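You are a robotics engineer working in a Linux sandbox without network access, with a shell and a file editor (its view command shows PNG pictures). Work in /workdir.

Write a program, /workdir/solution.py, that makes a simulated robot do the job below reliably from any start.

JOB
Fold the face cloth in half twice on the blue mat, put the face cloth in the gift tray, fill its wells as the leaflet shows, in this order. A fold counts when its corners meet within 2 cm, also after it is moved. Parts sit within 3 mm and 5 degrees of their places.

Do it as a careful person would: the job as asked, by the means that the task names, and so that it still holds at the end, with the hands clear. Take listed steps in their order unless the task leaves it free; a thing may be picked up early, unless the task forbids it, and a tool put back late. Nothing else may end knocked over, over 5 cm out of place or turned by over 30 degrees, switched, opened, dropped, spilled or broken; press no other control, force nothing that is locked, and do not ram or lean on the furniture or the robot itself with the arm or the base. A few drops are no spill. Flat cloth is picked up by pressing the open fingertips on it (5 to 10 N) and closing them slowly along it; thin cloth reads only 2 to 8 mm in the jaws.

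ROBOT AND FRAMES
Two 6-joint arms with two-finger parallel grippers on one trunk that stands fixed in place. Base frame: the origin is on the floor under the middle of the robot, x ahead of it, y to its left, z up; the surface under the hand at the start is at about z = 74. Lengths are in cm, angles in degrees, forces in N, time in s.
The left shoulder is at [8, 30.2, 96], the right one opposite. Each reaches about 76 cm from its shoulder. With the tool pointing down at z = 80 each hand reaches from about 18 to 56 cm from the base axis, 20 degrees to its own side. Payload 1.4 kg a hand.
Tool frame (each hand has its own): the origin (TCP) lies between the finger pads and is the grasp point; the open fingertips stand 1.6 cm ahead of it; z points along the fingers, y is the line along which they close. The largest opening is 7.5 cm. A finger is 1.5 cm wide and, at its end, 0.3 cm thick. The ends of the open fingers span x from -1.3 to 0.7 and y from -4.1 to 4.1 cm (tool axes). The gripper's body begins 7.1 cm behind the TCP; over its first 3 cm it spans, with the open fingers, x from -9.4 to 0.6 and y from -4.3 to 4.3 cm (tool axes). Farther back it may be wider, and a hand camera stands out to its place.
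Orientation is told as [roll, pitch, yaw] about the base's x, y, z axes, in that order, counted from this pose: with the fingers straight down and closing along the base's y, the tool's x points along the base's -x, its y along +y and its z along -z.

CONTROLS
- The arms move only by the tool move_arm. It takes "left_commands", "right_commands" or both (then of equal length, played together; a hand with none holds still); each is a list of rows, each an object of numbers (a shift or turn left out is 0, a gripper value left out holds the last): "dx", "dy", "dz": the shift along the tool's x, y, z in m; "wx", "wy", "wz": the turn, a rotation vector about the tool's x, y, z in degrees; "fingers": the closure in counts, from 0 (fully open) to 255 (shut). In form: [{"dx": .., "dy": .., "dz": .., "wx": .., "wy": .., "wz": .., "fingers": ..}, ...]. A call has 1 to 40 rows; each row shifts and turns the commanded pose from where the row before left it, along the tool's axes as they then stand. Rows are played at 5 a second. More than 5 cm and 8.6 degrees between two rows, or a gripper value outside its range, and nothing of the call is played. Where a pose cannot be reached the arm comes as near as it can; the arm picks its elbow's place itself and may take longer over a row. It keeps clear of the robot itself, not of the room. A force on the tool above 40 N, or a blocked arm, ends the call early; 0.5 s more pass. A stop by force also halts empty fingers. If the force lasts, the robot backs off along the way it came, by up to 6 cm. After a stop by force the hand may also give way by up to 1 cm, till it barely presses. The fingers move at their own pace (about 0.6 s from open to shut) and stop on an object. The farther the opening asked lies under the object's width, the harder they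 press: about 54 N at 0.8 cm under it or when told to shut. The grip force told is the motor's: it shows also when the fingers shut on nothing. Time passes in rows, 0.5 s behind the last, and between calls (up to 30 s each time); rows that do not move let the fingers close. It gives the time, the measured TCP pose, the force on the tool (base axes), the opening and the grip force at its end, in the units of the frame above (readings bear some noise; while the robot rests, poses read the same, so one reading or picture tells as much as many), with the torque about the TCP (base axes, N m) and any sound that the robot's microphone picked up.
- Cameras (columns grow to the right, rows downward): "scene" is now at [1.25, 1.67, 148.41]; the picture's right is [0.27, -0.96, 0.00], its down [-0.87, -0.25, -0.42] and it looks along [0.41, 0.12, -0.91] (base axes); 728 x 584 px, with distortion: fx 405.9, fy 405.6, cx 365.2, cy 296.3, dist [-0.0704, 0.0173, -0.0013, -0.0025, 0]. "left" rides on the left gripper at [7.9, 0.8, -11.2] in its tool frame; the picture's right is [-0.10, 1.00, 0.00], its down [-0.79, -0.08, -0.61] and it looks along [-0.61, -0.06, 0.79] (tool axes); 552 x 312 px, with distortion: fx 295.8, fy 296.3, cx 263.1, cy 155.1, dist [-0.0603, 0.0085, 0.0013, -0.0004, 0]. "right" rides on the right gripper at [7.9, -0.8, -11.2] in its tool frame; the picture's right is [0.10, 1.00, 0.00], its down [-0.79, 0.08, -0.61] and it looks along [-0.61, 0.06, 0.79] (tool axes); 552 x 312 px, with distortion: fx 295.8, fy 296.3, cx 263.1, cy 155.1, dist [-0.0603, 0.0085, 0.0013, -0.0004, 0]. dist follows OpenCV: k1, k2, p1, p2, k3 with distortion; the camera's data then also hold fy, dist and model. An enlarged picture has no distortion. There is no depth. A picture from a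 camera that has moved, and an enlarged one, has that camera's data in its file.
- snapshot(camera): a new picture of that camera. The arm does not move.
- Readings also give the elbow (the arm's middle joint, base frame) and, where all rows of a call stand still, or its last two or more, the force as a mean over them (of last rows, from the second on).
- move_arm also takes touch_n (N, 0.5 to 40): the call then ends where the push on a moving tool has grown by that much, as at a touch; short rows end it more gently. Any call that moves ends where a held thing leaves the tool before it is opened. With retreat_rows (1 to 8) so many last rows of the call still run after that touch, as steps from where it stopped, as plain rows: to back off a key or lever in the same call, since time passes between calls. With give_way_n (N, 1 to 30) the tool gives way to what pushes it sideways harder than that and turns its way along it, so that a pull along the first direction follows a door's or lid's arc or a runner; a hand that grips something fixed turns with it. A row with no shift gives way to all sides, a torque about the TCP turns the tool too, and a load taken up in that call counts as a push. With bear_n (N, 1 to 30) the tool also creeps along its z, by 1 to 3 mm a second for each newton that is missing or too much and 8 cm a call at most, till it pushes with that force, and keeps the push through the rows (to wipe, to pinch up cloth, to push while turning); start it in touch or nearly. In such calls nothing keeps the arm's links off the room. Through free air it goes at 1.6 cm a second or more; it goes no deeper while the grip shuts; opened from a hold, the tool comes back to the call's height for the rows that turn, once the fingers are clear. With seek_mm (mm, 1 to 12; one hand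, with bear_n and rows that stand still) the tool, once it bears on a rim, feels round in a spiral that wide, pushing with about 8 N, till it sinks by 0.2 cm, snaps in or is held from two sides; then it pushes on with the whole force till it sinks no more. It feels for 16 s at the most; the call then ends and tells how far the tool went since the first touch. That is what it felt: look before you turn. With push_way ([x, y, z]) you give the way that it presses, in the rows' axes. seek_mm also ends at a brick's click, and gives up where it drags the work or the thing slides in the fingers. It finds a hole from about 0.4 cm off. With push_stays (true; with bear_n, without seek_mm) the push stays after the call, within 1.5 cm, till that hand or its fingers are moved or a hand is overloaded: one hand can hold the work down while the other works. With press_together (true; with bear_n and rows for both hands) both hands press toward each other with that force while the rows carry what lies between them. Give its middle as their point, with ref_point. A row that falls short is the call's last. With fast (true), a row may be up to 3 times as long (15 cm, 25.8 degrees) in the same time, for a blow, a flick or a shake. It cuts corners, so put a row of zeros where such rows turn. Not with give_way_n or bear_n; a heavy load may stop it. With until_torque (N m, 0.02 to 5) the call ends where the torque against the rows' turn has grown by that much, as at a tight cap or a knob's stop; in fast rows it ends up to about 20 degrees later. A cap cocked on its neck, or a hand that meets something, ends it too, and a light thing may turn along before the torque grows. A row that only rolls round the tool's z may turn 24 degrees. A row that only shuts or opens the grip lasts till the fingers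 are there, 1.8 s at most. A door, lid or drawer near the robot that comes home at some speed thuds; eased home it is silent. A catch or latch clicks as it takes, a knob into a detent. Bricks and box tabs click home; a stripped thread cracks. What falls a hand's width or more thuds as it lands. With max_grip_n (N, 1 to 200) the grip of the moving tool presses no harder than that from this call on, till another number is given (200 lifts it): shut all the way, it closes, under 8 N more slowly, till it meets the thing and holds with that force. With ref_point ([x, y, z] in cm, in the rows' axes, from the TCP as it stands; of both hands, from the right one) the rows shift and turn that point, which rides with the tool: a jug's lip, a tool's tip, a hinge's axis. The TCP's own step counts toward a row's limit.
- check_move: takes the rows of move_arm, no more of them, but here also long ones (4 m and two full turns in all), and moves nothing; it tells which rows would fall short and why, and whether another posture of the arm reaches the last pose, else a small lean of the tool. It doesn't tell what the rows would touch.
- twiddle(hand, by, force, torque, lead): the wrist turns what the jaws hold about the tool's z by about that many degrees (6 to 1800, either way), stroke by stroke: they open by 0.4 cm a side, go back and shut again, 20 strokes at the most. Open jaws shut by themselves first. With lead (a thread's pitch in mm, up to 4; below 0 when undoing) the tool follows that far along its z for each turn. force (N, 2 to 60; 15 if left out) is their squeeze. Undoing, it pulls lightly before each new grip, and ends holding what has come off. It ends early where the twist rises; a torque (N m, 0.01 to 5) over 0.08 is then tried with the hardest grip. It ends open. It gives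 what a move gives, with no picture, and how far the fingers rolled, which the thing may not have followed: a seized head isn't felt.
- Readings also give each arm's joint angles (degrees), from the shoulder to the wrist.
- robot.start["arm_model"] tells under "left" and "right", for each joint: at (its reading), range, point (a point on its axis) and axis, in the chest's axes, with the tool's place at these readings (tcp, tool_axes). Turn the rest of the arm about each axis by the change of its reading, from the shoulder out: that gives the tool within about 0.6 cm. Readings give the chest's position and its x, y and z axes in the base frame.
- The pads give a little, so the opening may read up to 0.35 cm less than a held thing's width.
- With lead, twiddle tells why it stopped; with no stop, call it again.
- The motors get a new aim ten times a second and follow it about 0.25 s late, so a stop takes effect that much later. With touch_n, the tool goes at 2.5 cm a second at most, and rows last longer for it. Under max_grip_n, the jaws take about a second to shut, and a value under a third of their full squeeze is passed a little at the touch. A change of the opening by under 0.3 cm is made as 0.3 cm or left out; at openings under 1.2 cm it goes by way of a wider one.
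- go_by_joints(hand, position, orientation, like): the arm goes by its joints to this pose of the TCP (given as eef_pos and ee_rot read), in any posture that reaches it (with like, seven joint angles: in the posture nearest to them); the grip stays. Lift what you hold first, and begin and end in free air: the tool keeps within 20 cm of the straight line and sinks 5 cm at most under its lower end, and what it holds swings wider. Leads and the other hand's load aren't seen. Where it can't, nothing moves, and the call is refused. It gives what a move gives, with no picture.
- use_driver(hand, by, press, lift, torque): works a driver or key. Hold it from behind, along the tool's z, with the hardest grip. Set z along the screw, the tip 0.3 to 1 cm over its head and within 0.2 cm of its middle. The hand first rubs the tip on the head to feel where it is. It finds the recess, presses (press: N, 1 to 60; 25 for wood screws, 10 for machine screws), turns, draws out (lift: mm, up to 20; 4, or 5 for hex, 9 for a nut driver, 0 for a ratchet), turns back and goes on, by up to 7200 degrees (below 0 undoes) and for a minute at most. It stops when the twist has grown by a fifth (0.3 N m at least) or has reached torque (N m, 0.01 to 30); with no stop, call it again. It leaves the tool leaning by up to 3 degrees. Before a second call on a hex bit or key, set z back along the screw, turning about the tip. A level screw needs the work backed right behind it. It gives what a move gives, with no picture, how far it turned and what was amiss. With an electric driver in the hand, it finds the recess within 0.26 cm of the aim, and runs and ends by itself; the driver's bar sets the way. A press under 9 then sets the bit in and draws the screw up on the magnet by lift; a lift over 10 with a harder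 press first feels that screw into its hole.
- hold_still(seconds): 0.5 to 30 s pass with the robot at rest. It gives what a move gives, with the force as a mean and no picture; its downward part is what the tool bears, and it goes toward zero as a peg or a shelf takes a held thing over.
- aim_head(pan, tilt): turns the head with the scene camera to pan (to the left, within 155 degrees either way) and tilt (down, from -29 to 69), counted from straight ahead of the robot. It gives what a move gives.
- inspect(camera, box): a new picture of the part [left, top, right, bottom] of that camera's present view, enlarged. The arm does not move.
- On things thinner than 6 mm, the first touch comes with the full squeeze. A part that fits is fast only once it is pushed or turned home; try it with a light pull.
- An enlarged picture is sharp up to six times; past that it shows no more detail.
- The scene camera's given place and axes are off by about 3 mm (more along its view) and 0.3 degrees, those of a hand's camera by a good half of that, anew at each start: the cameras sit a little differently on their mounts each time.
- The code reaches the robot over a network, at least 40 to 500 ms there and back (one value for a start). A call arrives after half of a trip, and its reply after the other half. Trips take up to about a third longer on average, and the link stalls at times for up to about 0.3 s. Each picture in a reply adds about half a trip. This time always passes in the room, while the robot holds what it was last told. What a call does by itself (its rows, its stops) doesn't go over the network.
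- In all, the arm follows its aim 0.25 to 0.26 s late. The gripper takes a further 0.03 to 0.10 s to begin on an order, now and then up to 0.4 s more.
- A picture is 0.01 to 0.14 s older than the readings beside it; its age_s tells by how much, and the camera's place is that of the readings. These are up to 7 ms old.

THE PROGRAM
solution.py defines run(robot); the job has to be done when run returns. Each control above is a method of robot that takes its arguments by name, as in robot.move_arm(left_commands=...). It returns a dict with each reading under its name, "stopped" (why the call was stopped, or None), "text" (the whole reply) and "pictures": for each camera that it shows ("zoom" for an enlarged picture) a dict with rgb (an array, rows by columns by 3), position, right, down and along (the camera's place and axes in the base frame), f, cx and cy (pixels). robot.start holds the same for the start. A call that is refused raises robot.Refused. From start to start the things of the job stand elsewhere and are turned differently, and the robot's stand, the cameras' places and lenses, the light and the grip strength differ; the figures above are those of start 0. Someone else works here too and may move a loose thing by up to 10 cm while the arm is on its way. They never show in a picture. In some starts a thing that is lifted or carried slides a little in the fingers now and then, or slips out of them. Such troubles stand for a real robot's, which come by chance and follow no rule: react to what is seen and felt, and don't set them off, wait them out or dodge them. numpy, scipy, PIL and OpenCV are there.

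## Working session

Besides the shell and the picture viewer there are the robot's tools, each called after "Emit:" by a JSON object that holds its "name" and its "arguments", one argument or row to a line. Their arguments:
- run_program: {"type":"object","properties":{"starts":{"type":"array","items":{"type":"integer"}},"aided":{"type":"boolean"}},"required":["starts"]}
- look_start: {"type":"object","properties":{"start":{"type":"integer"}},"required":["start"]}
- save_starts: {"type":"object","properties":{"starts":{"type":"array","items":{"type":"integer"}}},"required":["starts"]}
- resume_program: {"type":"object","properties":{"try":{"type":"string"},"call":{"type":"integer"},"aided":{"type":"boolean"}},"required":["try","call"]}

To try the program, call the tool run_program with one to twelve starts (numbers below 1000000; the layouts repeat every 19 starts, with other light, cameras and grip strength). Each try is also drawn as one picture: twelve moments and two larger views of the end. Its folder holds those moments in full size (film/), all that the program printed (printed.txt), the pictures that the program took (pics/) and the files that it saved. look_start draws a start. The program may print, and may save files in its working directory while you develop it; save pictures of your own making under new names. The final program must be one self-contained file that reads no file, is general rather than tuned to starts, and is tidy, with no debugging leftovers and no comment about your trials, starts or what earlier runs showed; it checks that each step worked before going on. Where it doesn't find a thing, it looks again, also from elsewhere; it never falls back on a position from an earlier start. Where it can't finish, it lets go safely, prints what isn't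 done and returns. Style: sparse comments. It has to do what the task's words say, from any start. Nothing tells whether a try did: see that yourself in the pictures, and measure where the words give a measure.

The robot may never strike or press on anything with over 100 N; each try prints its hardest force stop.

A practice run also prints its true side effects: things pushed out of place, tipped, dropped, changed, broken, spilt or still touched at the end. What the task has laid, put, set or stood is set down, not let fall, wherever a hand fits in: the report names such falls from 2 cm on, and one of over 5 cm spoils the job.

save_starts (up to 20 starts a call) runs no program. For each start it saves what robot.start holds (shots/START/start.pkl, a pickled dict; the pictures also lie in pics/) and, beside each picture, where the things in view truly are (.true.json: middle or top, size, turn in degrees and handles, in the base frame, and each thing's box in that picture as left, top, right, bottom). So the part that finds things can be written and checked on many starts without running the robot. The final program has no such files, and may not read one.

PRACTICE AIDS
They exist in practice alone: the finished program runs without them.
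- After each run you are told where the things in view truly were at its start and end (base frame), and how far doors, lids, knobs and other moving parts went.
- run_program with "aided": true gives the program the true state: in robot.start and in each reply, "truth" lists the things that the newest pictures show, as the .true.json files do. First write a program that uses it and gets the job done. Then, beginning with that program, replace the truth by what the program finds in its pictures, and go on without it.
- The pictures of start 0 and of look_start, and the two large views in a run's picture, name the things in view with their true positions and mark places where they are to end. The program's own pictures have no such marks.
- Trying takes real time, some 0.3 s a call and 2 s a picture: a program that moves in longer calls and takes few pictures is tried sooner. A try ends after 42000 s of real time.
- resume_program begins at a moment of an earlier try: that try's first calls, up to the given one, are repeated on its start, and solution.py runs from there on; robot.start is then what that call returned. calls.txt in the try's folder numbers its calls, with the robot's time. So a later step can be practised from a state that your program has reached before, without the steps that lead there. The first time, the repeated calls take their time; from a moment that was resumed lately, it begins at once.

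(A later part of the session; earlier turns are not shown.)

```bash
cd /workdir && cat exp/log.py; cat src/g_clothsee.py; awk '/== fold_once/,/== fold_twice/' data/r039_291/log.txt | cut -c1-230
```

```text
import pickle, time, traceback
np.set_printoptions(precision=1, suppress=True, linewidth=200)
TRAYS = {0: [43.5, -9.1], 1: [34.8, -13.6], 2: [33.3, 1.6], 3: [38.1, -16.0], 4: [35.0, -18.1], 5: [38.8, -7.8], 6: [37.2, -21.2], 7: [36.2, -16.1], 8: [38.7, -21.5], 9: [35.4, -2.5], 10: [47.1, -3.0], 11: [32.5, -17.3], 12: [42.7, 0.9], 13: [35.2, -19.8], 14: [35.6, -18.7], 15: [36.8, -6.4], 16: [33.3, -14.8], 17: [33.2, -5.3], 18: [35.6, -12.1]}
ARM_MODEL = {'left': {'at': [-7.2, 15.17, 0.0, 92.04, 72.65, 90.25, -7.48], 'range': [[-148.0, 173.0], [-88.0, 118.0], [0.0, 0.0], [2.0, 175.0], [-88.0, 88.0], [2.0, 178.0], [-118.0, 118.0]], 'point': [[6.0, 30.0, -4.09], [7.98, 30.25, 0.0], [7.98, 30.25, 0.0], [14.84, 31.11, 25.48], [39.82, 34.27, 23.96], [43.76, 34.77, 16.57], [39.85, 34.29, 13.03]], 'axis': [[0.0, 0.0, -1.0], [-0.1253, 0.9921, 0.0], [0.0, 0.0, 0.0], [-0.1253, 0.9921, 0.0], [-0.1253, 0.9921, 0.0], [0.9921, 0.1253, 0.0025], [-0.0019, -0.0046, 1.0]], 'slides': [False, False, False, False, False, False, False], 'tcp': [35.47, 34.37, -0.08], 'tool_axes': [[-1.0, 0.0049, -0.0019], [0.0049, 1.0, 0.0046], [0.0019, 0.0046, -1.0]]}, 'right': {'at': [49.86, 28.6, 0.0, 73.27, 77.72, 89.64, 49.62], 'range': [[-148.0, 173.0], [-88.0, 118.0], [0.0, 0.0], [2.0, 175.0], [-88.0, 88.0], [2.0, 178.0], [-118.0, 118.0]], 'point': [[6.0, -30.0, -4.09], [7.29, -28.47, 0.0], [7.29, -28.47, 0.0], [15.43, -18.81, 23.18], [31.68, 0.46, 24.01], [34.27, 3.52, 16.64], [31.72, 0.54, 13.08]], 'axis': [[0.0, 0.0, 1.0], [-0.7645, 0.6446, 0.0], [0.0, 0.0, 0.0], [-0.7645, 0.6446, 0.0], [-0.7645, 0.6446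, 0.0], [-0.6446, -0.7645, -0.0072], [-0.0001, 0.0096, -1.0]], 'slides': [False, False, False, False, False, False, False], 'tcp': [27.32, 0.64, -0.01], 'tool_axes': [[-1.0, -0.0042, 0.0001], [-0.0042, 0.9999, 0.0096], [-0.0001, 0.0096, -1.0]]}}
T0, STATE, LOG = time.time(), {'time': 0, 'truth': {}}, []


def log(*a):
    with open('log.txt', 'a') as f:
        print('%4.0f/%4.0f' % (STATE['time'], time.time() - T0), *a, file=f)


def remember(reply):
    STATE['time'], STATE['reply'] = reply.get('time', STATE['time']), reply
    for t in reply.get('truth', []):
        if 'centre' in t:
            STATE['truth'][t['name']] = dict(t, time=STATE['time'])


def cloth():
    t = STATE['truth'].get('face cloth')
    return '' if not t else str(t['own_corners']).replace(', ', ',') + ' o%.2f t%.1f' % (t['lies_open'], t['top_z']) + ' (old)' * (t['time'] < STATE['time'] - 1)


def mismatch():
    t = STATE['truth'].get('face cloth')
    if not t:
        return ''
    c = np.array(t['own_corners'])[:, :2]
    return ' '.join('%d%d:%.1f' % (i, j, dist(c[i], c[j])) for i, j in ((0, 3), (1, 2), (0, 1), (2, 3), (0, 2), (1, 3)) if dist(c[i], c[j]) < 12)


_note, _play = Body.note, Body.play


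def note(self, reply):
    remember(reply)
    return _note(self, reply)


def play(self, rows, may_stop=False, **options):
    try:
        return _play(self, rows, may_stop, **options)
    finally:
        r = STATE['reply']
        log('  ', '%dr' % max(map(len, rows.values())), *(k for k in options if k != 'push_way'), r['stopped'] or '',
            *('%s%s e%s Fz%.0f o%.2f' % (h.name[0], h.p, (10 * (h.p - h.aim[0])).round().astype(int), r[h.name + '_force'][2], h.opening) for h in rows),
            cloth() if STATE.get('cloth') else '')
        if r['stopped'] or any('out of reach' in k for k in r):
            log('TEXT', r['text'].replace('\n', ' | ')[:900])


Body.note, Body.play = note, play


def traced(cls, *names):
    for name in names:
        def wrapper(self, *a, _f=getattr(cls, name), _n=name, **k):
            log('>', _n)
            out = _f(self, *a, **k)
            if out is not None:
                log('<', _n, str(out).replace('\n', '')[:200])
            return out
        setattr(cls, name, wrapper)


def layout(robot):
    remember(robot.start)
    robot.start.setdefault('arm_model', ARM_MODEL)
    t = STATE['truth'].get('gift tray')
    return min(TRAYS, key=lambda n: dist(TRAYS[n], t['centre'][:2])) if t else -1


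def rel(ahead):
    c = np.array(STATE['truth']['face cloth']['own_corners'])[:, :2]
    M = np.array([way(ahead), way(ahead + 90)])[:, :2]
    pairs = [(i, j) for i in range(4) for j in range(i) if dist(c[i], c[j]) < 12]
    return ' '.join('%d-%d(%.1f %.1f)' % (i, j, *(M @ (c[i] - c[j]))) for i, j in pairs if i + j != 2 and i + j != 4) + ' max %.1f' % max([dist(c[i], c[j]) for i, j in pairs] or [99])


CLOTH_SIDE = 27.6
CLOTH_TOP = MAT_Z + 0.6


def cloth_and_mat(view, mat):
    """For each pixel, how likely it shows cloth, and the mat; in deep shade the two differ by hue alone."""
    shares = colour_shares(view, mat)
    rgb = cv2.GaussianBlur(view.rgb, (0, 0), 1.2) + 4.0
    warmth = np.log(rgb[..., 0] / rgb[..., 1] * mat[1] / mat[0])
    shade = rgb[..., 1] < 0.75 * exposed_like(view, mat)[1]
    cloth = shares['cream'] + shares['purple'] + shares['white'] + 0.5 * shares['wood']
    return np.maximum(cloth, shade & (warmth > 0.16)), np.maximum(shares['mat'], shade & (warmth < 0.07))


def warm_share(view, area):
    """For each pixel, from 0 to 1, whether its hue is that of the cloth or of the mat; that area shows both."""
    red, green, blue = np.moveaxis(cv2.GaussianBlur(view.rgb, (0, 0), 1.0) + 2.0, -1, 0)
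    warmth = np.log(red * red / (green * blue))
    cold, warm = np.percentile(warmth[area] if area.any() else warmth, (12, 80))
    return np.clip(2 * (warmth - cold) / np.clip(warm - cold, 0.4, 0.8) - 0.5, 0, 1)


def cloth_mask(view, mat, area, on_wood):
    """The largest patch of cloth within that area of the picture."""
    cloth = sum(map(colour_shares(view, mat).get, ('cream', 'purple', 'white'))) if on_wood else cloth_and_mat(view, mat)[0]
    mask = ndi.binary_opening((cloth > 0.4) & (area > 0)).astype(np.uint8)
    slit = cv2.getStructuringElement(cv2.MORPH_ELLIPSE, (1 + 2 * int(0.7 * view.f[0] / (view.pos[2] - MAT_Z)),) * 2)
    patches, count = ndi.label(cv2.morphologyEx(mask, cv2.MORPH_CLOSE, slit))
    if not count:
        return np.zeros_like(area)
    best = 1 + ndi.sum(cloth, patches, np.arange(1, count + 1)).argmax()
    return ndi.binary_fill_holes(patches == best).astype(np.uint8)


def outline_of(view, mask, levels=(CLOTH_TOP,), gap=0.2):
    """The outline, anticlockwise and evenly spaced, of a slab that fills the mask on each of these levels."""
    rows, cols = np.nonzero(mask[::4, ::4])
    if len(rows) < 20:
        return np.zeros((0, 2))
    seen = view.on_level(4 * np.c_[cols, rows], levels[0])[:, :2]
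    cell, low = 0.08, seen.min(0) - 2
    x, y = np.meshgrid(*(np.arange(a, min(b, a + 60), cell) for a, b in zip(low, seen.max(0) + 2)))
    plan = np.min([sample(mask * 255, view.project(at(np.dstack([x, y]), z))) for z in levels], 0)
    contours = cv2.findContours((plan > 127).astype(np.uint8), cv2.RETR_EXTERNAL, cv2.CHAIN_APPROX_NONE)[0]
    if not contours or max(map(len, contours)) < 60:
        return np.zeros((0, 2))
    points = ndi.gaussian_filter1d(low + cell * max(contours, key=len)[:, 0], 1, axis=0, mode='wrap')
    if cv2.contourArea(points.astype(np.float32), True) < 0:
        points = points[::-1]
    run = np.r_[0, np.cumsum(np.linalg.norm(np.diff(points, axis=0), axis=1))]
    return np.stack([np.interp(np.arange(0, run[-1], gap), run, c) for c in points.T], -1)


def edge_offsets(view, cloth, mat, ends, out, z, span=3.0):
    """How far out from the line between these ends the cloth meets the mat, at each end; None where too little shows."""
    runs, steps = np.linspace(0.03, 0.97, 48), np.arange(-span, span, 0.05)
    px = view.project(at(ends[0] + runs[:, None, None] * (ends[1] - ends[0]) + steps[:, None] * out[:2], z))
    inside, outside = (ndi.uniform_filter1d(sample(share.astype(np.float32), px), 12, axis=1) for share in (cloth, mat))
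    score = np.minimum(inside[:, :-16], outside[:, 16:]) + 0.2 * (inside[:, :-16] - inside[:, 16:] - abs(inside[:, 8:-8] - 0.5))
    seen = score.max(1) > 0.65
    runs, offsets = runs[seen], steps[8:-8][score.argmax(1)][seen]
    if len(runs) < 12 or np.ptp(runs) < 0.4:
        return None
    return least_squares(lambda x: x[0] + (x[1] - x[0]) * runs - offsets, [np.median(offsets)] * 2, loss='cauchy', f_scale=0.15).x


def fit_line(points):
    """A point on the best line, its direction (as the points run), and the points' scatter."""
    mean = points.mean(0)
    _, s, vt = np.linalg.svd(points - mean, full_matrices=False)
    return mean, vt[0] * np.sign(vt[0] @ (points[-1] - points[0])), s[1] / np.sqrt(len(points))


def crossing(one, other):
    return one[0] + one[1] * np.linalg.lstsq(np.c_[one[1], -other[1]], other[0] - one[0], rcond=None)[0][0]


class Corner:
    """A corner of an outline: its place, the headings of its two sides, and how far it is from a crisp right angle."""

    def __init__(self, outline, i, reach=17):
        ring = np.roll(outline, -i, 0)
        ahead, behind = fit_line(ring[2:reach]), fit_line(ring[-2:-reach:-1])
        self.p, self.run = crossing(ahead, behind), 0.2 * i
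        self.ahead, self.behind = heading(ahead[1]), heading(behind[1])
        self.angle = (self.behind - self.ahead) % 360
        self.blunt = np.linalg.norm(ring[np.arange(-4, 5)] - self.p, axis=1).min()
        self.flaw = abs(self.angle - 88) / 30 + self.blunt / 0.3 + (ahead[2] + behind[2]) / 0.15


def corners_of(outline):
    if len(outline) < 60:
        return []
    before, after = outline - np.roll(outline, 8, 0), np.roll(outline, -8, 0) - outline
    bend = np.degrees(np.arctan2(before[:, 0] * after[:, 1] - before[:, 1] * after[:, 0], (before * after).sum(1)))
    peaks = np.nonzero((bend > 45) & (bend == ndi.maximum_filter1d(bend, 13, mode='wrap')))[0]
    return sorted((Corner(outline, i) for i in peaks), key=lambda c: c.flaw)


def corner_pairs(outline):
    """The right and the left corner of each edge that faces away from the robot, the crispest first."""
    corners = [corner for corner in corners_of(outline) if corner.flaw < 2.2]
    pairs = [(a, b) for a, b in product(corners, corners)
             if a.flaw + b.flaw < 3.3 and 23 < (b.run - a.run) % (0.2 * len(outline)) < 33 and a.p[1] < b.p[1]]
    return sorted(pairs, key=lambda pair: pair[0].flaw + pair[1].flaw)[:3]


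def quad_of(outline, ahead):
    """The near right, far right, far left and near left corners of a nearly square-cornered outline, or None."""
    if len(outline) < 100:
        return None
    ahead += wrap(cv2.minAreaRect(outline.astype(np.float32))[2] - ahead, 90)
    sides = []
    for out in ahead + np.array([-90, 0, 90, 180]):
        depth, across = outline @ way(out)[:2], outline @ way(out + 90)[:2]
        middle = abs(across - (across.max() + across.min()) / 2) < 0.38 * np.ptp(across)
        side = middle & (depth > (depth.max() + depth.min()) / 2)
        if side.sum() < 10:
            return None
        sides.append(fit_line(outline[side]))
    if max(side[2] for side in sides) > 0.8:
        return None
    return np.array([crossing(sides[k - 1], sides[k]) for k in range(4)])
 144/ 649 == fold_once [[32.6,25.3,74.3],[26.5,-1.5,74.4],[26.6,-2.7,76.0],[32.1,24.4,75.5]] o0.52 t76.0 1 2-1(0.4 -1.1) 3-0(-0.3 -1.0) max 1.2
 144/ 651     wood Tray [ 36.8 -20.9 -11. ] 0.97
 144/ 652     wood Board [ 37.2  46.9 -82.9] 0.89
 144/ 655 > quad
 144/ 663 < quad [[25.6 -2.3] [38.6 -4.7] [44.8 22.1] [31.6 25.3]]
 149/ 666    1r  l[-8.4 59.8 99. ] e[1 1 0] Fz-1 o5.15 [[32.6,25.3,74.3],[26.5,-1.5,74.4],[26.6,-2.7,76.0],[32.1,24.4,75.5]] o0.52 t76.0
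 154/ 676    22r  l[35.3 22.9 80. ] e[0 2 1] Fz-0 o5.15 [[32.6,25.3,74.3],[26.5,-1.5,74.4],[26.6,-2.7,76.0],[32.1,24.4,75.5]] o0.52 t76.0
 154/ 676 > unmoved
 154/ 678 < unmoved True
 154/ 678 > tray_moved
 154/ 681     wood Tray [ 36.8 -20.9 -11. ] 0.97
 154/ 681 < tray_moved False
 154/ 682     sighted left 0.73 [35.8 24.2 74. ] -103 lean 0
 154/ 682 > pinch
 156/ 684    1r  l[35.5 23.4 77.4] e[-1  0  3] Fz2 o5.15 [[32.6,25.3,74.3],[26.5,-1.5,74.4],[26.6,-2.7,76.0],[32.1,24.4,75.5]] o0.52 t76.0
 156/ 686    1r  l[35.5 23.4 77.1] e[-1  0 -1] Fz1 o5.15 [[32.6,25.3,74.3],[26.5,-1.5,74.4],[26.6,-2.7,76.0],[32.1,24.4,75.5]] o0.52 t76.0
 157/ 688    1r  l[35.5 23.5 77. ] e[-1  0 -2] Fz0 o5.15 [[32.6,25.3,74.3],[26.5,-1.5,74.4],[26.6,-2.7,76.0],[32.1,24.4,75.5]] o0.52 t76.0
 158/ 690    1r  l[35.6 23.4 77.1] e[ 1  0 -1] Fz1 o5.15 [[32.6,25.3,74.3],[26.5,-1.5,74.4],[26.6,-2.7,76.0],[32.1,24.4,75.5]] o0.52 t76.0
 160/ 694    7r bear_n  l[35.6 23.5 76.4] e[0 0 0] Fz2 o5.15 [[32.6,25.3,74.3],[26.5,-1.5,74.4],[26.6,-2.7,76.0],[32.1,24.4,75.5]] o0.52 t76.0
 162/ 708    7r bear_n  l[35.6 23.4 75.3] e[0 0 0] Fz10 o5.15 [[32.6,25.3,74.3],[26.5,-1.5,74.4],[26.6,-2.6,76.0],[32.2,24.4,75.5]] o0.52 t76.0
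 165/ 734    10r max_grip_n bear_n  l[35.1 21.2 75.5] e[0 0 0] Fz13 o0.86 [[33.6,23.0,77.4],[26.6,-1.4,74.4],[26.6,-2.4,76.0],[32.8,22.9,77.7]] o0.48 t77.7
 166/ 744    1r  l[35.1 21.2 76.5] e[ 0  0 -5] Fz-2 o0.74 [[33.5,22.7,78.3],[26.6,-1.4,74.4],[26.6,-2.4,76.0],[32.4,22.5,78.5]] o0.48 t78.5
 166/ 744 < pinch True
 167/ 755    4r  l[34.  17.2 79.5] e[-1 -2 -4] Fz-2 o0.74 [[32.9,19.3,81.2],[26.6,-1.4,74.4],[26.7,-2.4,76.0],[30.9,17.9,81.6]] o0.42 t81.6
 170/ 780    12r  l[31.1  2.8 81.8] e[ 0 -4 -2] Fz0 o0.70 [[29.8,4.5,83.9],[26.5,-1.4,74.4],[26.6,-2.4,76.0],[27.4,1.9,83.2]] o0.27 t83.9
 170/ 781     onto_end 0.29
 172/ 792    4r  l[30.5 -0.2 79.4] e[ 1 -3 -1] Fz0 o0.70 [[28.1,0.0,81.2],[26.5,-1.4,74.4],[26.5,-2.4,75.9],[26.9,-1.1,80.7]] o0.24 t81.4
 173/ 798    1r  l[30.4  0.  79.4] e[ 0 -1  0] Fz0 o0.70 [[28.0,0.3,81.3],[26.5,-1.4,74.4],[26.5,-2.4,75.9],[26.8,-0.8,80.8]] o0.25 t81.3
 173/ 805    1r  l[30.2 -0.2 78.5] e[-1  1  1] Fz1 o0.70 [[27.9,-0.2,80.3],[26.5,-1.4,74.4],[26.5,-2.4,75.9],[26.8,-1.2,79.9]] o0.25 t80.3
 174/ 812    1r  l[30.2 -0.2 78.5] e[0 1 1] Fz1 o4.29 [[26.5,-2.0,78.3],[26.6,-1.4,74.4],[26.5,-2.4,75.8],[26.0,-2.7,78.1]] o0.25 t79.1
 177/ 826    11r  l[28.7 -7.  84.1] e[-1 -1  0] Fz0 o4.29 [[25.9,-2.5,76.0],[26.6,-1.4,74.3],[26.2,-2.4,74.7],[25.6,-3.5,75.2]] o0.27 t77.1
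 185/ 839    36r  l[-8.7 59.4 99.5] e[-3 -3  5] Fz0 o4.29 [[25.9,-2.5,76.0],[26.6,-1.4,74.3],[26.2,-2.4,74.7],[25.6,-3.5,75.2]] o0.27 t77.1
 185/ 841 == fold_twice [[25.9,-2.5,76.0],[26.6,-1.4,74.3],[26.2,-2.4,74.7],[25.6,-3.5,75.2]] o0.27 t77.1 1 1-0(0.4 1.2) 2-1(-0.2 -1.1) 3-0(-0.1 -1.0) 3-2(-0.3 -1.2) max 2.3
```

```bash
cd /workdir; wc -l src/*.py; cat tools/full.sh; cat tools/build.sh
```

```text
   136 src/a_geom.py
    86 src/b_kin.py
   187 src/c_motion.py
   223 src/d_wood.py
    50 src/e_colour.py
   304 src/f_goods.py
   125 src/g_clothsee.py
    77 src/h_room.py
   256 src/i_worker.py
   458 src/j_cloth.py
   352 src/k_pack.py
    17 src/z_run.py
  2271 total
#!/bin/bash
# whole program + logging -> solution.py
cd /workdir; cat src/*.py exp/log.py exp/glog.py exp/full.py "$@" > solution.py; python3 -m py_compile solution.py && wc -l solution.py; python3 -m pyflakes solution.py 2>/dev/null | head
#!/bin/bash
# usage: build.sh files...   (concatenate into solution.py)
cd /workdir; cat "$@" > solution.py; python3 -m py_compile solution.py && wc -l solution.py
```

```bash
cd /workdir; cat src/j_cloth.py
```

```text
class Hold:
    """A hand at a point of the cloth's edge, or at many. A stage is: run in from that point, height, tip, opening."""

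    def __init__(self, hand, flip, lean, edge, inward, floor=MAT_Z):
        self.hand, self.flip, self.lean = hand, flip, lean
        self.edge, self.inward = at(edge, floor), inward

    def moved(self, edge, inward, floor=MAT_Z):
        return Hold(self.hand, self.flip, self.lean, edge, inward, floor)

    def pose(self, stage):
        R = tipped(self.inward + 90 * self.flip, self.lean, self.inward, stage[2])
        p = self.edge + way(self.inward) * stage[0] + UP * stage[1] - R @ FINGERTIP
        return p, np.broadcast_to(R, p.shape + (3,))

    def path(self, stages):
        return [self.pose(stage) for stage in stages]

    def ease(self, room, stages):
        ease = np.full(self.edge.shape[:-1] or 1, 1.8)
        for stage in stages:
            p, R = self.pose(stage)
            left = ease > 0
            if left.any():
                ease[left] = np.minimum(ease[left], room.ease(self.hand, p.reshape(-1, 3)[left], R.reshape(-1, 3, 3)[left], stage[3]))
        return ease


class Pinch:
    """The inner finger stands on the cloth at this depth, and the outer one slides in from beside the edge."""

    def __init__(self, depth, tip, press=0, least=0.0, held=0.0):
        self.depth, self.tip, self.press, self.least, self.held = depth, tip, press, least, held
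        self.height = 0.5 + held / 2
        self.opening = min((depth + 0.9) / way(tip)[0], 7.5)
        self.stages = [self.stage(self.opening), self.stage(0.4, 4)]

    def stage(self, opening, lift=0):
        half = way(self.tip) * opening / 2
        return self.depth - half[0], 0.1 + abs(half[1]) + lift, self.tip, opening


class Folder:
    """Spreads the cloth, folds it twice and puts it in the tray."""
    CORNER, END, STACK, UNPINCH = Pinch(3.2, 0, 7, 0.15), Pinch(4.3, 4, 9, 0.58), Pinch(6.6, 10, 9, 0.5, 1.3), Pinch(6.6, -20)
    INSET, END_FROM_EDGE, STACK_FROM_END = 2.0, (4.3, 4.2), 4.2
    STRIPE, EVEN_GRIP, SPRING_BACK, END_RUN = 11.25, (0.55, 1.2), 1.0, {1: 0.25, -1: -0.3}
    # The second fold draws the outer layer in, so the first lays the inner one a little aside and slack.
    ASIDE, SLACK = 1.2, 0.4
    HANG = [(2, 16.5, 25, 0.4)] + [(-4, 27.9, 25, 0.4)] * 4
    LAY = [(-3, 25.4, 25, 0.4), (3.5, 21.4, 25, 0.4), (15.5, 9.4, 25, 0.4)]
    BACK = [(12, 9.5, 25, 0.4), (7, 5.8, 25, 0.4), (2.8, 2.6, 25, 0.4)]
    DROP = [(2.4, 1.8, 25, 3.0), (-0.3, 5.2, 17, 3.0), (-1.3, 8.6, 0, 3.0)]
    END_UP = [(7, 4.3, 0, 0.8)]
    END_OVER = [(-13.5, 8.5, -10, 0.8), (-7.1, 6.5, -25, 0.8)]
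    END_DOWN = [(-3.9, 4, -25, 0.8), (-4.25, 4, -25, 0.8)]
    END_DROP = [(-3.85, 3, -25, 4.3), (-2.5, 3.5, 0, 4.3), (0.6, 4.1, 20, 4.3), (3.6, 4.6, 20, 4.3), (3.9, 8.5, 10, 4.3)]
    STACK_UP = [(8.5, 4.5, 25, 1.2), (11.3, 9, 25, 1.2), (12, 15.2, 25, 1.2)]
    STACK_DOWN = [(14, 14.7, 25, 1.2), (14, 9.2, 25, 1.2), (11, 6.5, 25, 1.2), (8.6, 4.5, 25, 1.2)]
    STACK_DROP = [(6.8, 2.6, 12, 1.2), UNPINCH.stage(1.2, 2.6), UNPINCH.stage(5.4, 1.9), UNPINCH.stage(5.4, 8)]

    def __init__(self, worker):
        self.worker, self.room = worker, worker.room
        self.ahead, self.side, self.seen = 0.0, 1, None
        self.done, self.tried = 0, []
        self.ways = list(product(worker.hands, (1, -1), (0, 15, 30, -15)))

    def mask(self, view, area, in_tray=False):
        w = self.worker
        hidden = cover(view, [w.board.box()] + [w.tray.box()] * (not in_tray) + [f.solid() for f in w.found.values()], 2)
        shown = cover(view, [at(area, MAT_Z)]) & cover(view, [at(w.mat_area, MAT_Z)]) & ~(hidden | w.robot_in(view))
        return cloth_mask(view, w.mat, shown, in_tray)

    def outline(self, round_about=None, levels=(CLOTH_TOP,), in_tray=False):
        """The cloth's outline, from an enlarged picture of that area or of where it is found."""
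        w = self.worker
        if round_about is None:
            view = w.snap()
            self.seen = self.mask(view, rectangle(((w.back - w.mat_front) / 2, 55), ((w.back + w.mat_front) / 2, 15)))
            round_about = outline_of(view, self.seen)
            if not len(round_about):
                raise Mishap('the cloth is not to be seen')
        low, high = round_about[:, :2].min(0) - 3, round_about[:, :2].max(0) + 3
        low[0] = max(low[0], w.mat_front + 0.3)
        area = rectangle((high - low) / 2, (high + low) / 2)
        view = w.zoom(w.view, at(area, MAT_Z + 1))
        return outline_of(view, self.mask(view, area, in_tray), levels)

    def quad(self, layers, length):
        """The corners of the folded cloth, if it lies square with about that length."""
        quad = quad_of(self.outline(levels=CLOTH_TOP + np.array([0, 0.8 * (layers - 1)])), self.ahead)
        if quad is None or abs(dist(quad, np.roll(quad, -1, 0)) - [CLOTH_SIDE / 2, length] * 2).max() > 2.6:
            raise Mishap('the folded cloth does not lie square')
        self.ahead = heading(quad[2] - quad[1]) - 90
        return quad

    def unmoved(self):
        """Whether what shows of the cloth's rim is where it was seen."""
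        w, view = self.worker, self.worker.snap()
        cloth, mat = cloth_and_mat(view, w.mat)
        clear = w.robot_in(view) == 0
        inside = clear & ndi.binary_erosion(self.seen, iterations=3)
        return (mat > np.maximum(cloth, 0.4))[inside].sum() < 30 + 0.03 * inside.sum()

    def edge_seen(self, hand, ends, out, height):
        """How far out from these two points the hand's camera sees the cloth's edge, or None."""
        view = self.worker.snap(hand)
        shown = self.worker.fingers_in(view, hand) == 0
        cloth = warm_share(view, shown & (cover(view, [np.vstack([ends - 3.2 * out, ends + 4.2 * out])]) > 0))
        return edge_offsets(view, cloth * shown, (1 - cloth) * shown, ends[:, :2], out, MAT_Z + height, 3.2)

    def sighted(self, hold, height):
        """The hold, moved onto the cloth's edge as the hand's own camera sees it."""
        out = -way(hold.inward)
        offsets = self.edge_seen(hold.hand, hold.edge + np.cross(UP, out) * [[-1.8], [1.8]], out, height)
        if offsets is None:
            return hold
        if abs(offsets.mean()) > 2.2:
            raise Mishap('the edge of the cloth is not where it was')
        return hold.moved(hold.edge + out * offsets.mean(), hold.inward)

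    def slide(self, hold, stages, openings, shift=0.0, **options):
        """Moves the hand in step with its fingers, which are quicker by a row."""
        poses = hold.path(stages[1:] + stages[-1:] * 2)
        self.worker.move({hold.hand: [(p + shift, R, opening) for (p, R), opening in zip(poses, np.r_[openings, openings[-1]])]}, **options)

    def pinch(self, hold, pinch):
        w, hand = self.worker, hold.hand
        above, R = hold.pose(pinch.stage(pinch.opening))
        w.go(hand, above + UP * 1.3)
        w.settle([hand])
        push = dict(bear_n=pinch.press, push_way=(R.T @ -UP).tolist())
        w.stay(hand, 7, may_stop=True, **dict(push, bear_n=3.0))
        w.stay(hand, 7, may_stop=True, **push)
        miss, openings = hand.p - above, np.linspace(pinch.opening, 0, 9)
        self.slide(hold, [pinch.stage(a) for a in openings.clip(pinch.held)], openings, miss, may_stop=True, max_grip_n=200, **push)
        if hand.opening > pinch.held + 1.4 or hand.grip < 5:
            w.jaws([hand], 0)
        caught = hand.opening
        w.go(hand, hand.p + UP * 1.5)
        return caught > pinch.least and hand.opening > 0.15

    def put_back(self, hold, pinch):
        openings, lift = np.linspace(0.8, pinch.opening, 6), 0.5 if hold.hand.opening > 0.15 else 4
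        self.worker.move({hold.hand: hold.path([pinch.stage(0.8, lift)])})
        self.slide(hold, [pinch.stage(a, lift) for a in openings], openings, may_stop=True)
        self.worker.move({hold.hand: hold.path([pinch.stage(pinch.opening, 4)])}, step=2)

    def grasp(self, holds, pinch, tries=1, wanted=(0.0, 7.5)):
        """Pinches the cloth, and puts it back if the fingers do not hold the wanted thickness."""
        w = self.worker
        for hold in holds:
            w.jaws([hold.hand], pinch.opening)
            w.travel(hold.hand, *hold.pose(pinch.stage(pinch.opening, 4)))
        if not self.unmoved():
            raise Mishap('the cloth was moved')
        if w.tray_moved():
            raise Mishap('the tray was moved')
        for hold in holds:
            for _ in range(tries):
                hold = self.sighted(hold, pinch.height)
                if self.pinch(hold, pinch) and wanted[0] < hold.hand.opening < wanted[1]:
                    break
                self.put_back(hold, pinch)
            else:
                raise Mishap('the %s fingers did not catch the cloth well' % hold.hand.name)

    def carry(self, holds, stages, step=1.5):
        self.worker.move({hold.hand: hold.path(stages) for hold in holds}, step=step)
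        if any(hold.hand.opening < 0.15 for hold in holds):
            raise Mishap('the cloth slipped from the fingers')

    def hanging(self, hands):
        """A solid round the cloth that hangs from these hands."""
        spread = 5 if len(hands) > 1 else 8
        below = [hand.p + grid((-spread, spread), (-spread, spread), (0, MAT_Z - hand.p[2])) for hand in hands]
        return [np.vstack(below)]

    def let_go(self, holds, stages):
        w, hands = self.worker, [hold.hand for hold in holds]
        self.carry(holds, stages[:1])
        w.jaws(hands, stages[0][3])
        self.carry(holds, stages[1:], 2)
        w.park(*hands)

    def corner_hold(self, hand, flip, lean, corner, yaw, side):
        """A hand on the edge that leaves the corner with that heading; side is 1 at the edge's left end."""
        return Hold(hand, flip, lean, corner + way(yaw)[..., :2] * self.INSET, yaw - 90 * side)

    def corner_holds(self, ends):
        """For the right and the left hand, the ways to hold its end of an edge."""
        return [[self.corner_hold(hand, hand.side, lean, *end, hand.side) for lean in leans]
                for hand, end, leans in zip(self.worker.hands[::-1], ends, ((20, 30, 10, 38), (10, 20, 0, 30)))]

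    def apart(self, *holds):
        """The gap between the two hands as they pinch."""
        one, other = (Room.BALLS[:, :3] @ R.T + p for p, R in (hold.pose(self.CORNER.stage(0.4)) for hold in holds))
        return (dist(one[:, None], other) - Room.BALLS[:, 3:] - Room.BALLS[:, 3]).min()

    def plan_corners(self, pairs):
        """Holds for both hands on one of these pairs of corners, or None."""
        for right, left in pairs:
            ways = self.corner_holds([(right.p, right.ahead), (left.p, left.behind)])
            ways = [[(hold.ease(self.room, self.CORNER.stages)[0], i, hold) for i, hold in enumerate(some)] for some in ways]
            fit, holds = max(((min(one, other, self.apart(a, b) - 1.5, 1.0) - (i + j) / 50, [a, b])
                              for (one, i, a), (other, j, b) in product(*ways)), key=lambda option: option[0])
            if fit > 0.45:
                return holds

    def gaps(self, rims):
        return np.minimum(self.room.gap(rims, far=5.0), rims[..., 0].min(-1) - self.worker.mat_front + 1)

    def drags(self, outline, held, other, side):
        """Ways to drag one corner till its edge is taut: how well both hands then get at that edge, the hold, and where it ends."""
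        goals = held.p + grid(np.arange(-20, 21, 2), np.arange(-20, 21, 2))
        goals = goals[dist(goals, other.p) > (25 if other.flaw < 2.2 else 32)]
        if held.flaw > 3.5 or not len(goals):
            return
        trails = goals + unit(other.p - goals) * np.minimum(dist(goals, other.p), 26.5)[:, None]
        rim, yaws = outline[::8], heading(trails - goals)
        share = (dist(rim, other.p) / (dist(rim, other.p) + dist(rim, held.p)))[:, None]
        swept = rim + share * (goals - held.p)[:, None] + (1 - share) * (trails - other.p)[:, None]
        value = np.minimum(self.gaps(at(swept, MAT_Z)), 3.5) / 2 - dist(goals, held.p) / 15 - held.flaw / 5
        ways = self.corner_holds([(goals, yaws), (trails, yaws + 180)][::-side])
        value += np.min([np.max([hold.ease(self.room, self.CORNER.stages) for hold in some], 0) for some in ways], 0).clip(-3, 1.3)
        some, yaw = np.argsort(-value)[:25], held.behind if side > 0 else held.ahead
        for how in self.ways:
            hold, there = self.corner_hold(*how, held.p, yaw, side), self.corner_hold(*how, goals[some], yaws[some], side)
            ease = np.minimum(hold.ease(self.room, self.CORNER.stages), there.ease(self.room, self.DROP)).clip(max=1.0)
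            total = value[some] + ease + 5 * (ease > 0.3) - abs(hold.lean) / 100 - abs(wrap(yaws[some] - yaw)) / 150
            best = total.argmax()
            if ease[best] > 0:
                yield total[best], hold, hold.moved(there.edge[best], there.inward[best])

    def plan_drag(self, outline, pairs):
        """Where no two corners show on one edge, a corner's edge is drawn out of the heap."""
        edges = [(pair[k], pair[1 - k], 2 * k - 1) for pair in pairs[:1] for k in (0, 1)]
        edges = edges or [(corner, Corner(outline, round((corner.run - side * CLOTH_SIDE) / 0.2)), side)
                          for corner in corners_of(outline)[:3] for side in (1, -1)]
        drags = [drag for edge in edges for drag in self.drags(outline, *edge)]
        if not drags:
            raise Mishap('no corner of the cloth is in reach')
        return max(drags, key=lambda drag: drag[0])[1:]

    def free_corners(self):
        """Holds on two corners of one edge; the cloth is dragged by one corner until there are such."""
        for _ in range(4):
            outline = self.outline()
            pairs = corner_pairs(outline)
            holds = self.plan_corners(pairs)
            if holds:
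                return holds
            hold, there = self.plan_drag(outline, pairs)
            self.grasp([hold], self.CORNER, 2)
            self.carry([there], self.BACK[-1:])
            self.let_go([there], self.DROP)
        raise Mishap('two corners of the cloth could not be got at')

    def edge_hold(self, hand, lean, origin, ahead, slack=0.0):
        """A hand at its end of the edge that has its middle at origin; the more it leans, the lower its corner hangs."""
        place = origin + way(ahead + 90)[..., :2] * hand.side * ((CLOTH_SIDE - slack) / 2 - self.INSET)
        return Hold(hand, -hand.side, lean, place, ahead, MAT_Z + lean / 30)

    def tray_holds(self, hold, middle):
        """The four ways to lay the cloth in the tray; middle is from the held edge to its middle, along and across."""
        tray = self.worker.tray
        inward = tray.pose[2] + 90 * np.arange(4)
        return hold.moved(tray.world(Tray.COMPARTMENT) - turn(UP, inward) @ at(middle, 0), inward, MAT_Z + Tray.FLOOR)

    def plan_spread(self, holds):
        """Where to lay the cloth out so that all later steps are in reach: its near edge's middle, heading, leans, and the end to fold over."""
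        w, room = self.worker, self.room
        x = grid(np.arange(max(27, w.mat_front + 4.5), 39, 1.5), np.arange(-2, 38, 0.75), np.arange(-18, 19, 6))
        rim = along(rectangle((8.5, CLOTH_SIDE / 2), (8.5, 0)), 1.5)[0]
        gaps = self.gaps(at(x[:, None, :2], MAT_Z) + at(rim, 0) @ turn(UP, x[:, 2]).swapaxes(1, 2))
        x, gaps = (a[gaps > min(1.5, gaps.max() - 0.5)] for a in (x, gaps))
        leans, stages = (10, 20, 30), [self.HANG[-1], self.LAY[-1]] + self.DROP
        first = np.array([[self.edge_hold(hold.hand, lean, x[:, :2], x[:, 2]).ease(room, stages) - abs(lean - hold.lean) / 40
                           for lean in leans] for hold in holds])
        keep = np.argsort(-first.max(1).min(0) - np.minimum(gaps, 3.5) / 2)[:300]
        x, gaps, first, scores = x[keep], gaps[keep], first[..., keep], []
        for side in (1, -1):
            def end(side, run):
                return x[:, :2] + (way(x[:, 2]) * run + way(x[:, 2] + 90) * side * CLOTH_SIDE / 2)[:, :2], x[:, 2] - 90 * side
            second = [self.second_ease(Hold(*how, *end(side, 4.5)), end(-side, 4.5)[0]) for how in self.ways]
            near = x[:, :2] - way(x[:, 2] + 90)[:, :2] * side * (CLOTH_SIDE / 2 - self.STACK_FROM_END)
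            third = [self.stack_ease(Hold(*how, near, x[:, 2]), (7.2 + self.SPRING_BACK, side * (7 - self.STACK_FROM_END))).max(0) for how in self.ways]
            ease = np.array([*first.max(1), np.max(second, 0), np.max(third, 0)])
            scores.append(ease.min(0) + 0.1 * ease.sum(0) + np.minimum(gaps, 3.5) / 2 - abs(x[:, 2]) / 60 - x[:, 0] / 60 + 0.15 * side)
        other, best = np.unravel_index(np.argmax(scores), np.shape(scores))
        return x[best, :2], x[best, 2], [leans[e[:, best].argmax()] for e in first], 1 - 2 * other

    def fold_once(self):
        """Hangs the cloth by two corners, lays over half of it down, and brings those corners back onto the other two."""
        w, holds = self.worker, self.free_corners()
        origin, ahead, leans, self.side = self.plan_spread(holds)
        hands = [hold.hand for hold in holds]

        def edge(slack=0.0):
            return [self.edge_hold(hand, lean, origin, ahead, slack) for hand, lean in zip(hands, leans)]
        self.grasp(holds, self.CORNER, 3)
        self.carry(holds, [self.CORNER.stage(0.4, 6.5)], 2.5)
        w.settle(hands, 0.3, 1)
        self.carry(edge(), self.HANG, 2.5)
        if w.tray_moved(self.hanging(hands)):
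            origin, ahead, leans, self.side = self.plan_spread(holds)
            self.carry(edge(), self.HANG[1:], 2.5)
        for again in range(3):
            if again:
                self.carry(edge(), self.LAY[1::-1] + self.HANG[1:], 2.5)
            self.carry(edge(), self.LAY)
            corners = self.laid_corners(origin, ahead)
            if corners is not None:
                break
        else:
            raise Mishap('the cloth did not lie out flat')
        self.ahead, shifts = heading(corners[1] - corners[0]) - 90, np.zeros(2)
        for enough in (0.5, 0.6, np.inf):
            origin = corners.mean(0) + (way(self.ahead) * shifts.mean() - way(self.ahead + 90) * self.side * self.ASIDE)[:2]
            ahead = self.ahead + np.degrees((shifts[0] - shifts[1]) / CLOTH_SIDE)
            self.carry(edge(self.SLACK), self.BACK)
            w.settle(hands, 0.2, 2)
            leads = self.corner_leads(corners)
            if leads is None or abs(leads).max() < enough:
                break
            self.carry(edge(self.SLACK), self.BACK[1::-1])
            shifts = (shifts - 0.8 * leads).clip(-1.3, 1.3)
        self.let_go(edge(self.SLACK), self.DROP)

    def laid_corners(self, origin, ahead):
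        """The right and the left corner that lie on the mat; None unless a straight edge runs between them."""
        outline = self.outline(origin + rectangle((5, 15), (2, 0)) @ turn(UP, ahead)[:2, :2].T)
        found = [corner for corner in corners_of(outline) if corner.flaw < 3]
        ends = [origin + way(ahead + 90 * side)[:2] * CLOTH_SIDE / 2 for side in (-1, 1)]
        corners = np.array([min((corner.p for corner in found), key=lambda p: dist(p, end), default=origin) for end in ends])
        if dist(corners, ends).max() < 6 and abs(dist(*corners) - CLOTH_SIDE) < 1.3:
            run, off = ((outline - corners.mean(0)) @ turn(UP, heading(corners[1] - corners[0]))[:2, :2]).T
            if np.ptp(off[(abs(run) < 12.5) & (off > -4)]) < 0.85:
                return corners

    def corner_leads(self, corners):
        """How far the two held corners would come to lie ahead of these, told by the stripe on the top layer."""
        w, out = self.worker, way(self.ahead)
        view = w.zoom(w.view, [at(corners, MAT_Z) + out * run for run in (-3, 17)])
        shares = colour_shares(view, w.mat)
        return edge_offsets(view, shares['cream'] + shares['white'], shares['purple'], corners + out[:2] * self.STRIPE, out, MAT_Z + 2)

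    def second_ease(self, hold, goal):
        return np.minimum(hold.ease(self.room, self.END.stages),
                          hold.moved(goal, hold.inward).ease(self.room, self.END_OVER + self.END_DROP)).clip(max=1.3) - (hold.lean / 30) ** 2

    def choose(self, edge, inward, score):
        """The best hold at this point of an edge; one that has failed before counts for less."""
        how = max(self.ways, key=lambda how: score(Hold(*how, edge, inward)) - 0.15 * self.tried.count(how))
        self.tried.append(how)
        return Hold(*how, edge, inward)

    def onto_end(self, hold, corner):
        """The hold, moved onto the end that lies at this corner as the hand's own camera sees it."""
        out = way(hold.inward)
        offsets = self.edge_seen(hold.hand, at(corner, MAT_Z) + way(self.ahead) * [[0.5], [11]], out, 1.2)
        run = (at(corner, MAT_Z) - hold.edge) @ out + (-0.3 if offsets is None else offsets[0])
        bunched = 1.5 * max(0, hold.hand.opening - 0.72)
        return hold.moved(hold.edge + out * (run + self.END_RUN[self.side] + bunched), hold.inward)

    def fold_twice(self):
        """Brings one end over onto the other."""
        w, quad = self.worker, self.quad(2, CLOTH_SIDE)
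        near, far = quad[[0, 3]][::-self.side], quad[[1, 2]][::-self.side]
        start, goal = near + unit(far - near) * np.c_[list(self.END_FROM_EDGE)]
        hold = self.choose(start, self.ahead - 90 * self.side, lambda hold: self.second_ease(hold, goal)[0] + 0.1 * hold.flip * self.side)
        self.grasp([hold], self.END, wanted=self.EVEN_GRIP if len(self.tried) < 3 else (0.0, 7.5))
        self.carry([hold], self.END_UP)
        over = hold.moved(goal, hold.inward)
        self.carry([over], self.END_OVER)
        over = self.onto_end(over, near[1])
        self.carry([over], self.END_DOWN)
        w.settle([hold.hand], 0.15, 2)
        self.let_go([over], self.END_DROP)

    def stack_ease(self, hold, middle):
        there = self.tray_holds(hold, middle).ease(self.room, self.STACK_DOWN[:2] + self.STACK_DROP)
        return np.minimum(hold.ease(self.room, self.STACK.stages + self.STACK_UP[-1:]), there[:, None]) - abs(hold.lean) / 60

    def near_edge(self, quad):
        """Where the folded cloth is held, the heading in from there, and the way from there to its middle."""
        open_end, spine = quad[[0, 3][::self.side]]
        edge, inward = open_end + unit(spine - open_end) * self.STACK_FROM_END, heading(quad[0] - quad[3]) + 90
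        return edge, inward, turn(UP, -inward)[:2, :2] @ (quad.mean(0) - edge) + [self.SPRING_BACK, 0]

    def unpinch(self, hold):
        """Lets go while the inner finger pins the layers, so that they do not slide."""
        w, openings = self.worker, np.linspace(1.2, 5.4, 6)
        self.carry([hold], self.STACK_DROP[:2])
        w.settle([hold.hand], 0.2, 1)
        self.carry([hold], [self.UNPINCH.stage(1.2, 1.9)])
        self.slide(hold, [self.UNPINCH.stage(a, 1.9) for a in openings], openings)
        self.carry([hold], self.STACK_DROP[-1:])

    def to_tray(self):
        """Lifts the folded cloth by its near edge and drags it down into the tray."""
        w, (edge, inward, middle) = self.worker, self.near_edge(self.quad(4, CLOTH_SIDE / 2))

        def scores(hold):
            turns = wrap(self.tray_holds(hold, middle).inward - inward)
            return np.minimum(self.stack_ease(hold, middle)[:, 0], 1.2 - abs(hold.lean) / 60) - abs(turns) / 600
        hold = self.choose(edge, inward, lambda hold: scores(hold).max())
        hand = hold.hand
        self.grasp([hold], self.STACK)
        self.carry([hold], self.STACK_UP)
        w.settle([hand], 0.3, 1)
        for _ in range(4):
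            there, best = self.tray_holds(hold, middle), scores(hold).argmax()
            over = hold.moved(there.edge[best], there.inward[best], there.edge[best, 2])
            above = over.pose(self.STACK_DOWN[0])
            w.move({hand: list(zip(*hand.kin.arc(hand.aim, above, 4))) + [above] * 3}, step=2.5)
            if not w.tray_moved(self.hanging([hand])):
                self.carry([over], self.STACK_DOWN[1:])
                if not w.tray_moved(self.hanging([hand])):
                    break
                self.carry([over], self.STACK_UP)
        with suppress(Mishap):
            self.unpinch(over)
        self.back_off()

    def check_in_tray(self):
        w = self.worker
        area = w.tray.world(at(rectangle((9.5, 9.5), Tray.COMPARTMENT[:2]), 0))
        outline = self.outline(area, CLOTH_TOP + Tray.FLOOR + np.array([0, 2.4]), True)
        if len(outline) < 150 or outside_by(area[:, :2], outline).max() > 1.5:
            raise Mishap('the cloth does not lie in the tray')
        w.cloth_packed = True

    def back_off(self):
        """Lays down what the hands hold of the cloth, and takes them away."""
        w = self.worker
        for hand in w.hands:
            hand.resync()
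        holding = [hand for hand in w.hands if hand.width == 0 and hand.opening > 0.15]
        if holding:
            drops = [max(0, hand.p[2] - MAT_Z - 7) for hand in holding]
            w.move({hand: [(hand.p + drop * (way(self.ahead) / 2 - UP), hand.R)] for hand, drop in zip(holding, drops)}, 1.5, may_stop=True)
        away = [hand for hand in w.hands if not w.parked(hand)]
        if away:
            w.jaws(away, 4.0, may_stop=True)
            w.move({hand: [(at(hand.p, max(hand.p[2], MAT_Z + 12)), hand.R)] for hand in away}, 2, may_stop=True)
        for hand in away:
            w.park(hand)

    def step(self):
        self.worker.survey()
        (self.fold_once, self.fold_twice, self.to_tray, self.check_in_tray)[self.done]()
        self.done, self.tried = self.done + 1, []

    def fold_and_pack(self):
        persist(self.step, self.back_off, lambda: self.done == 4, 11)
```

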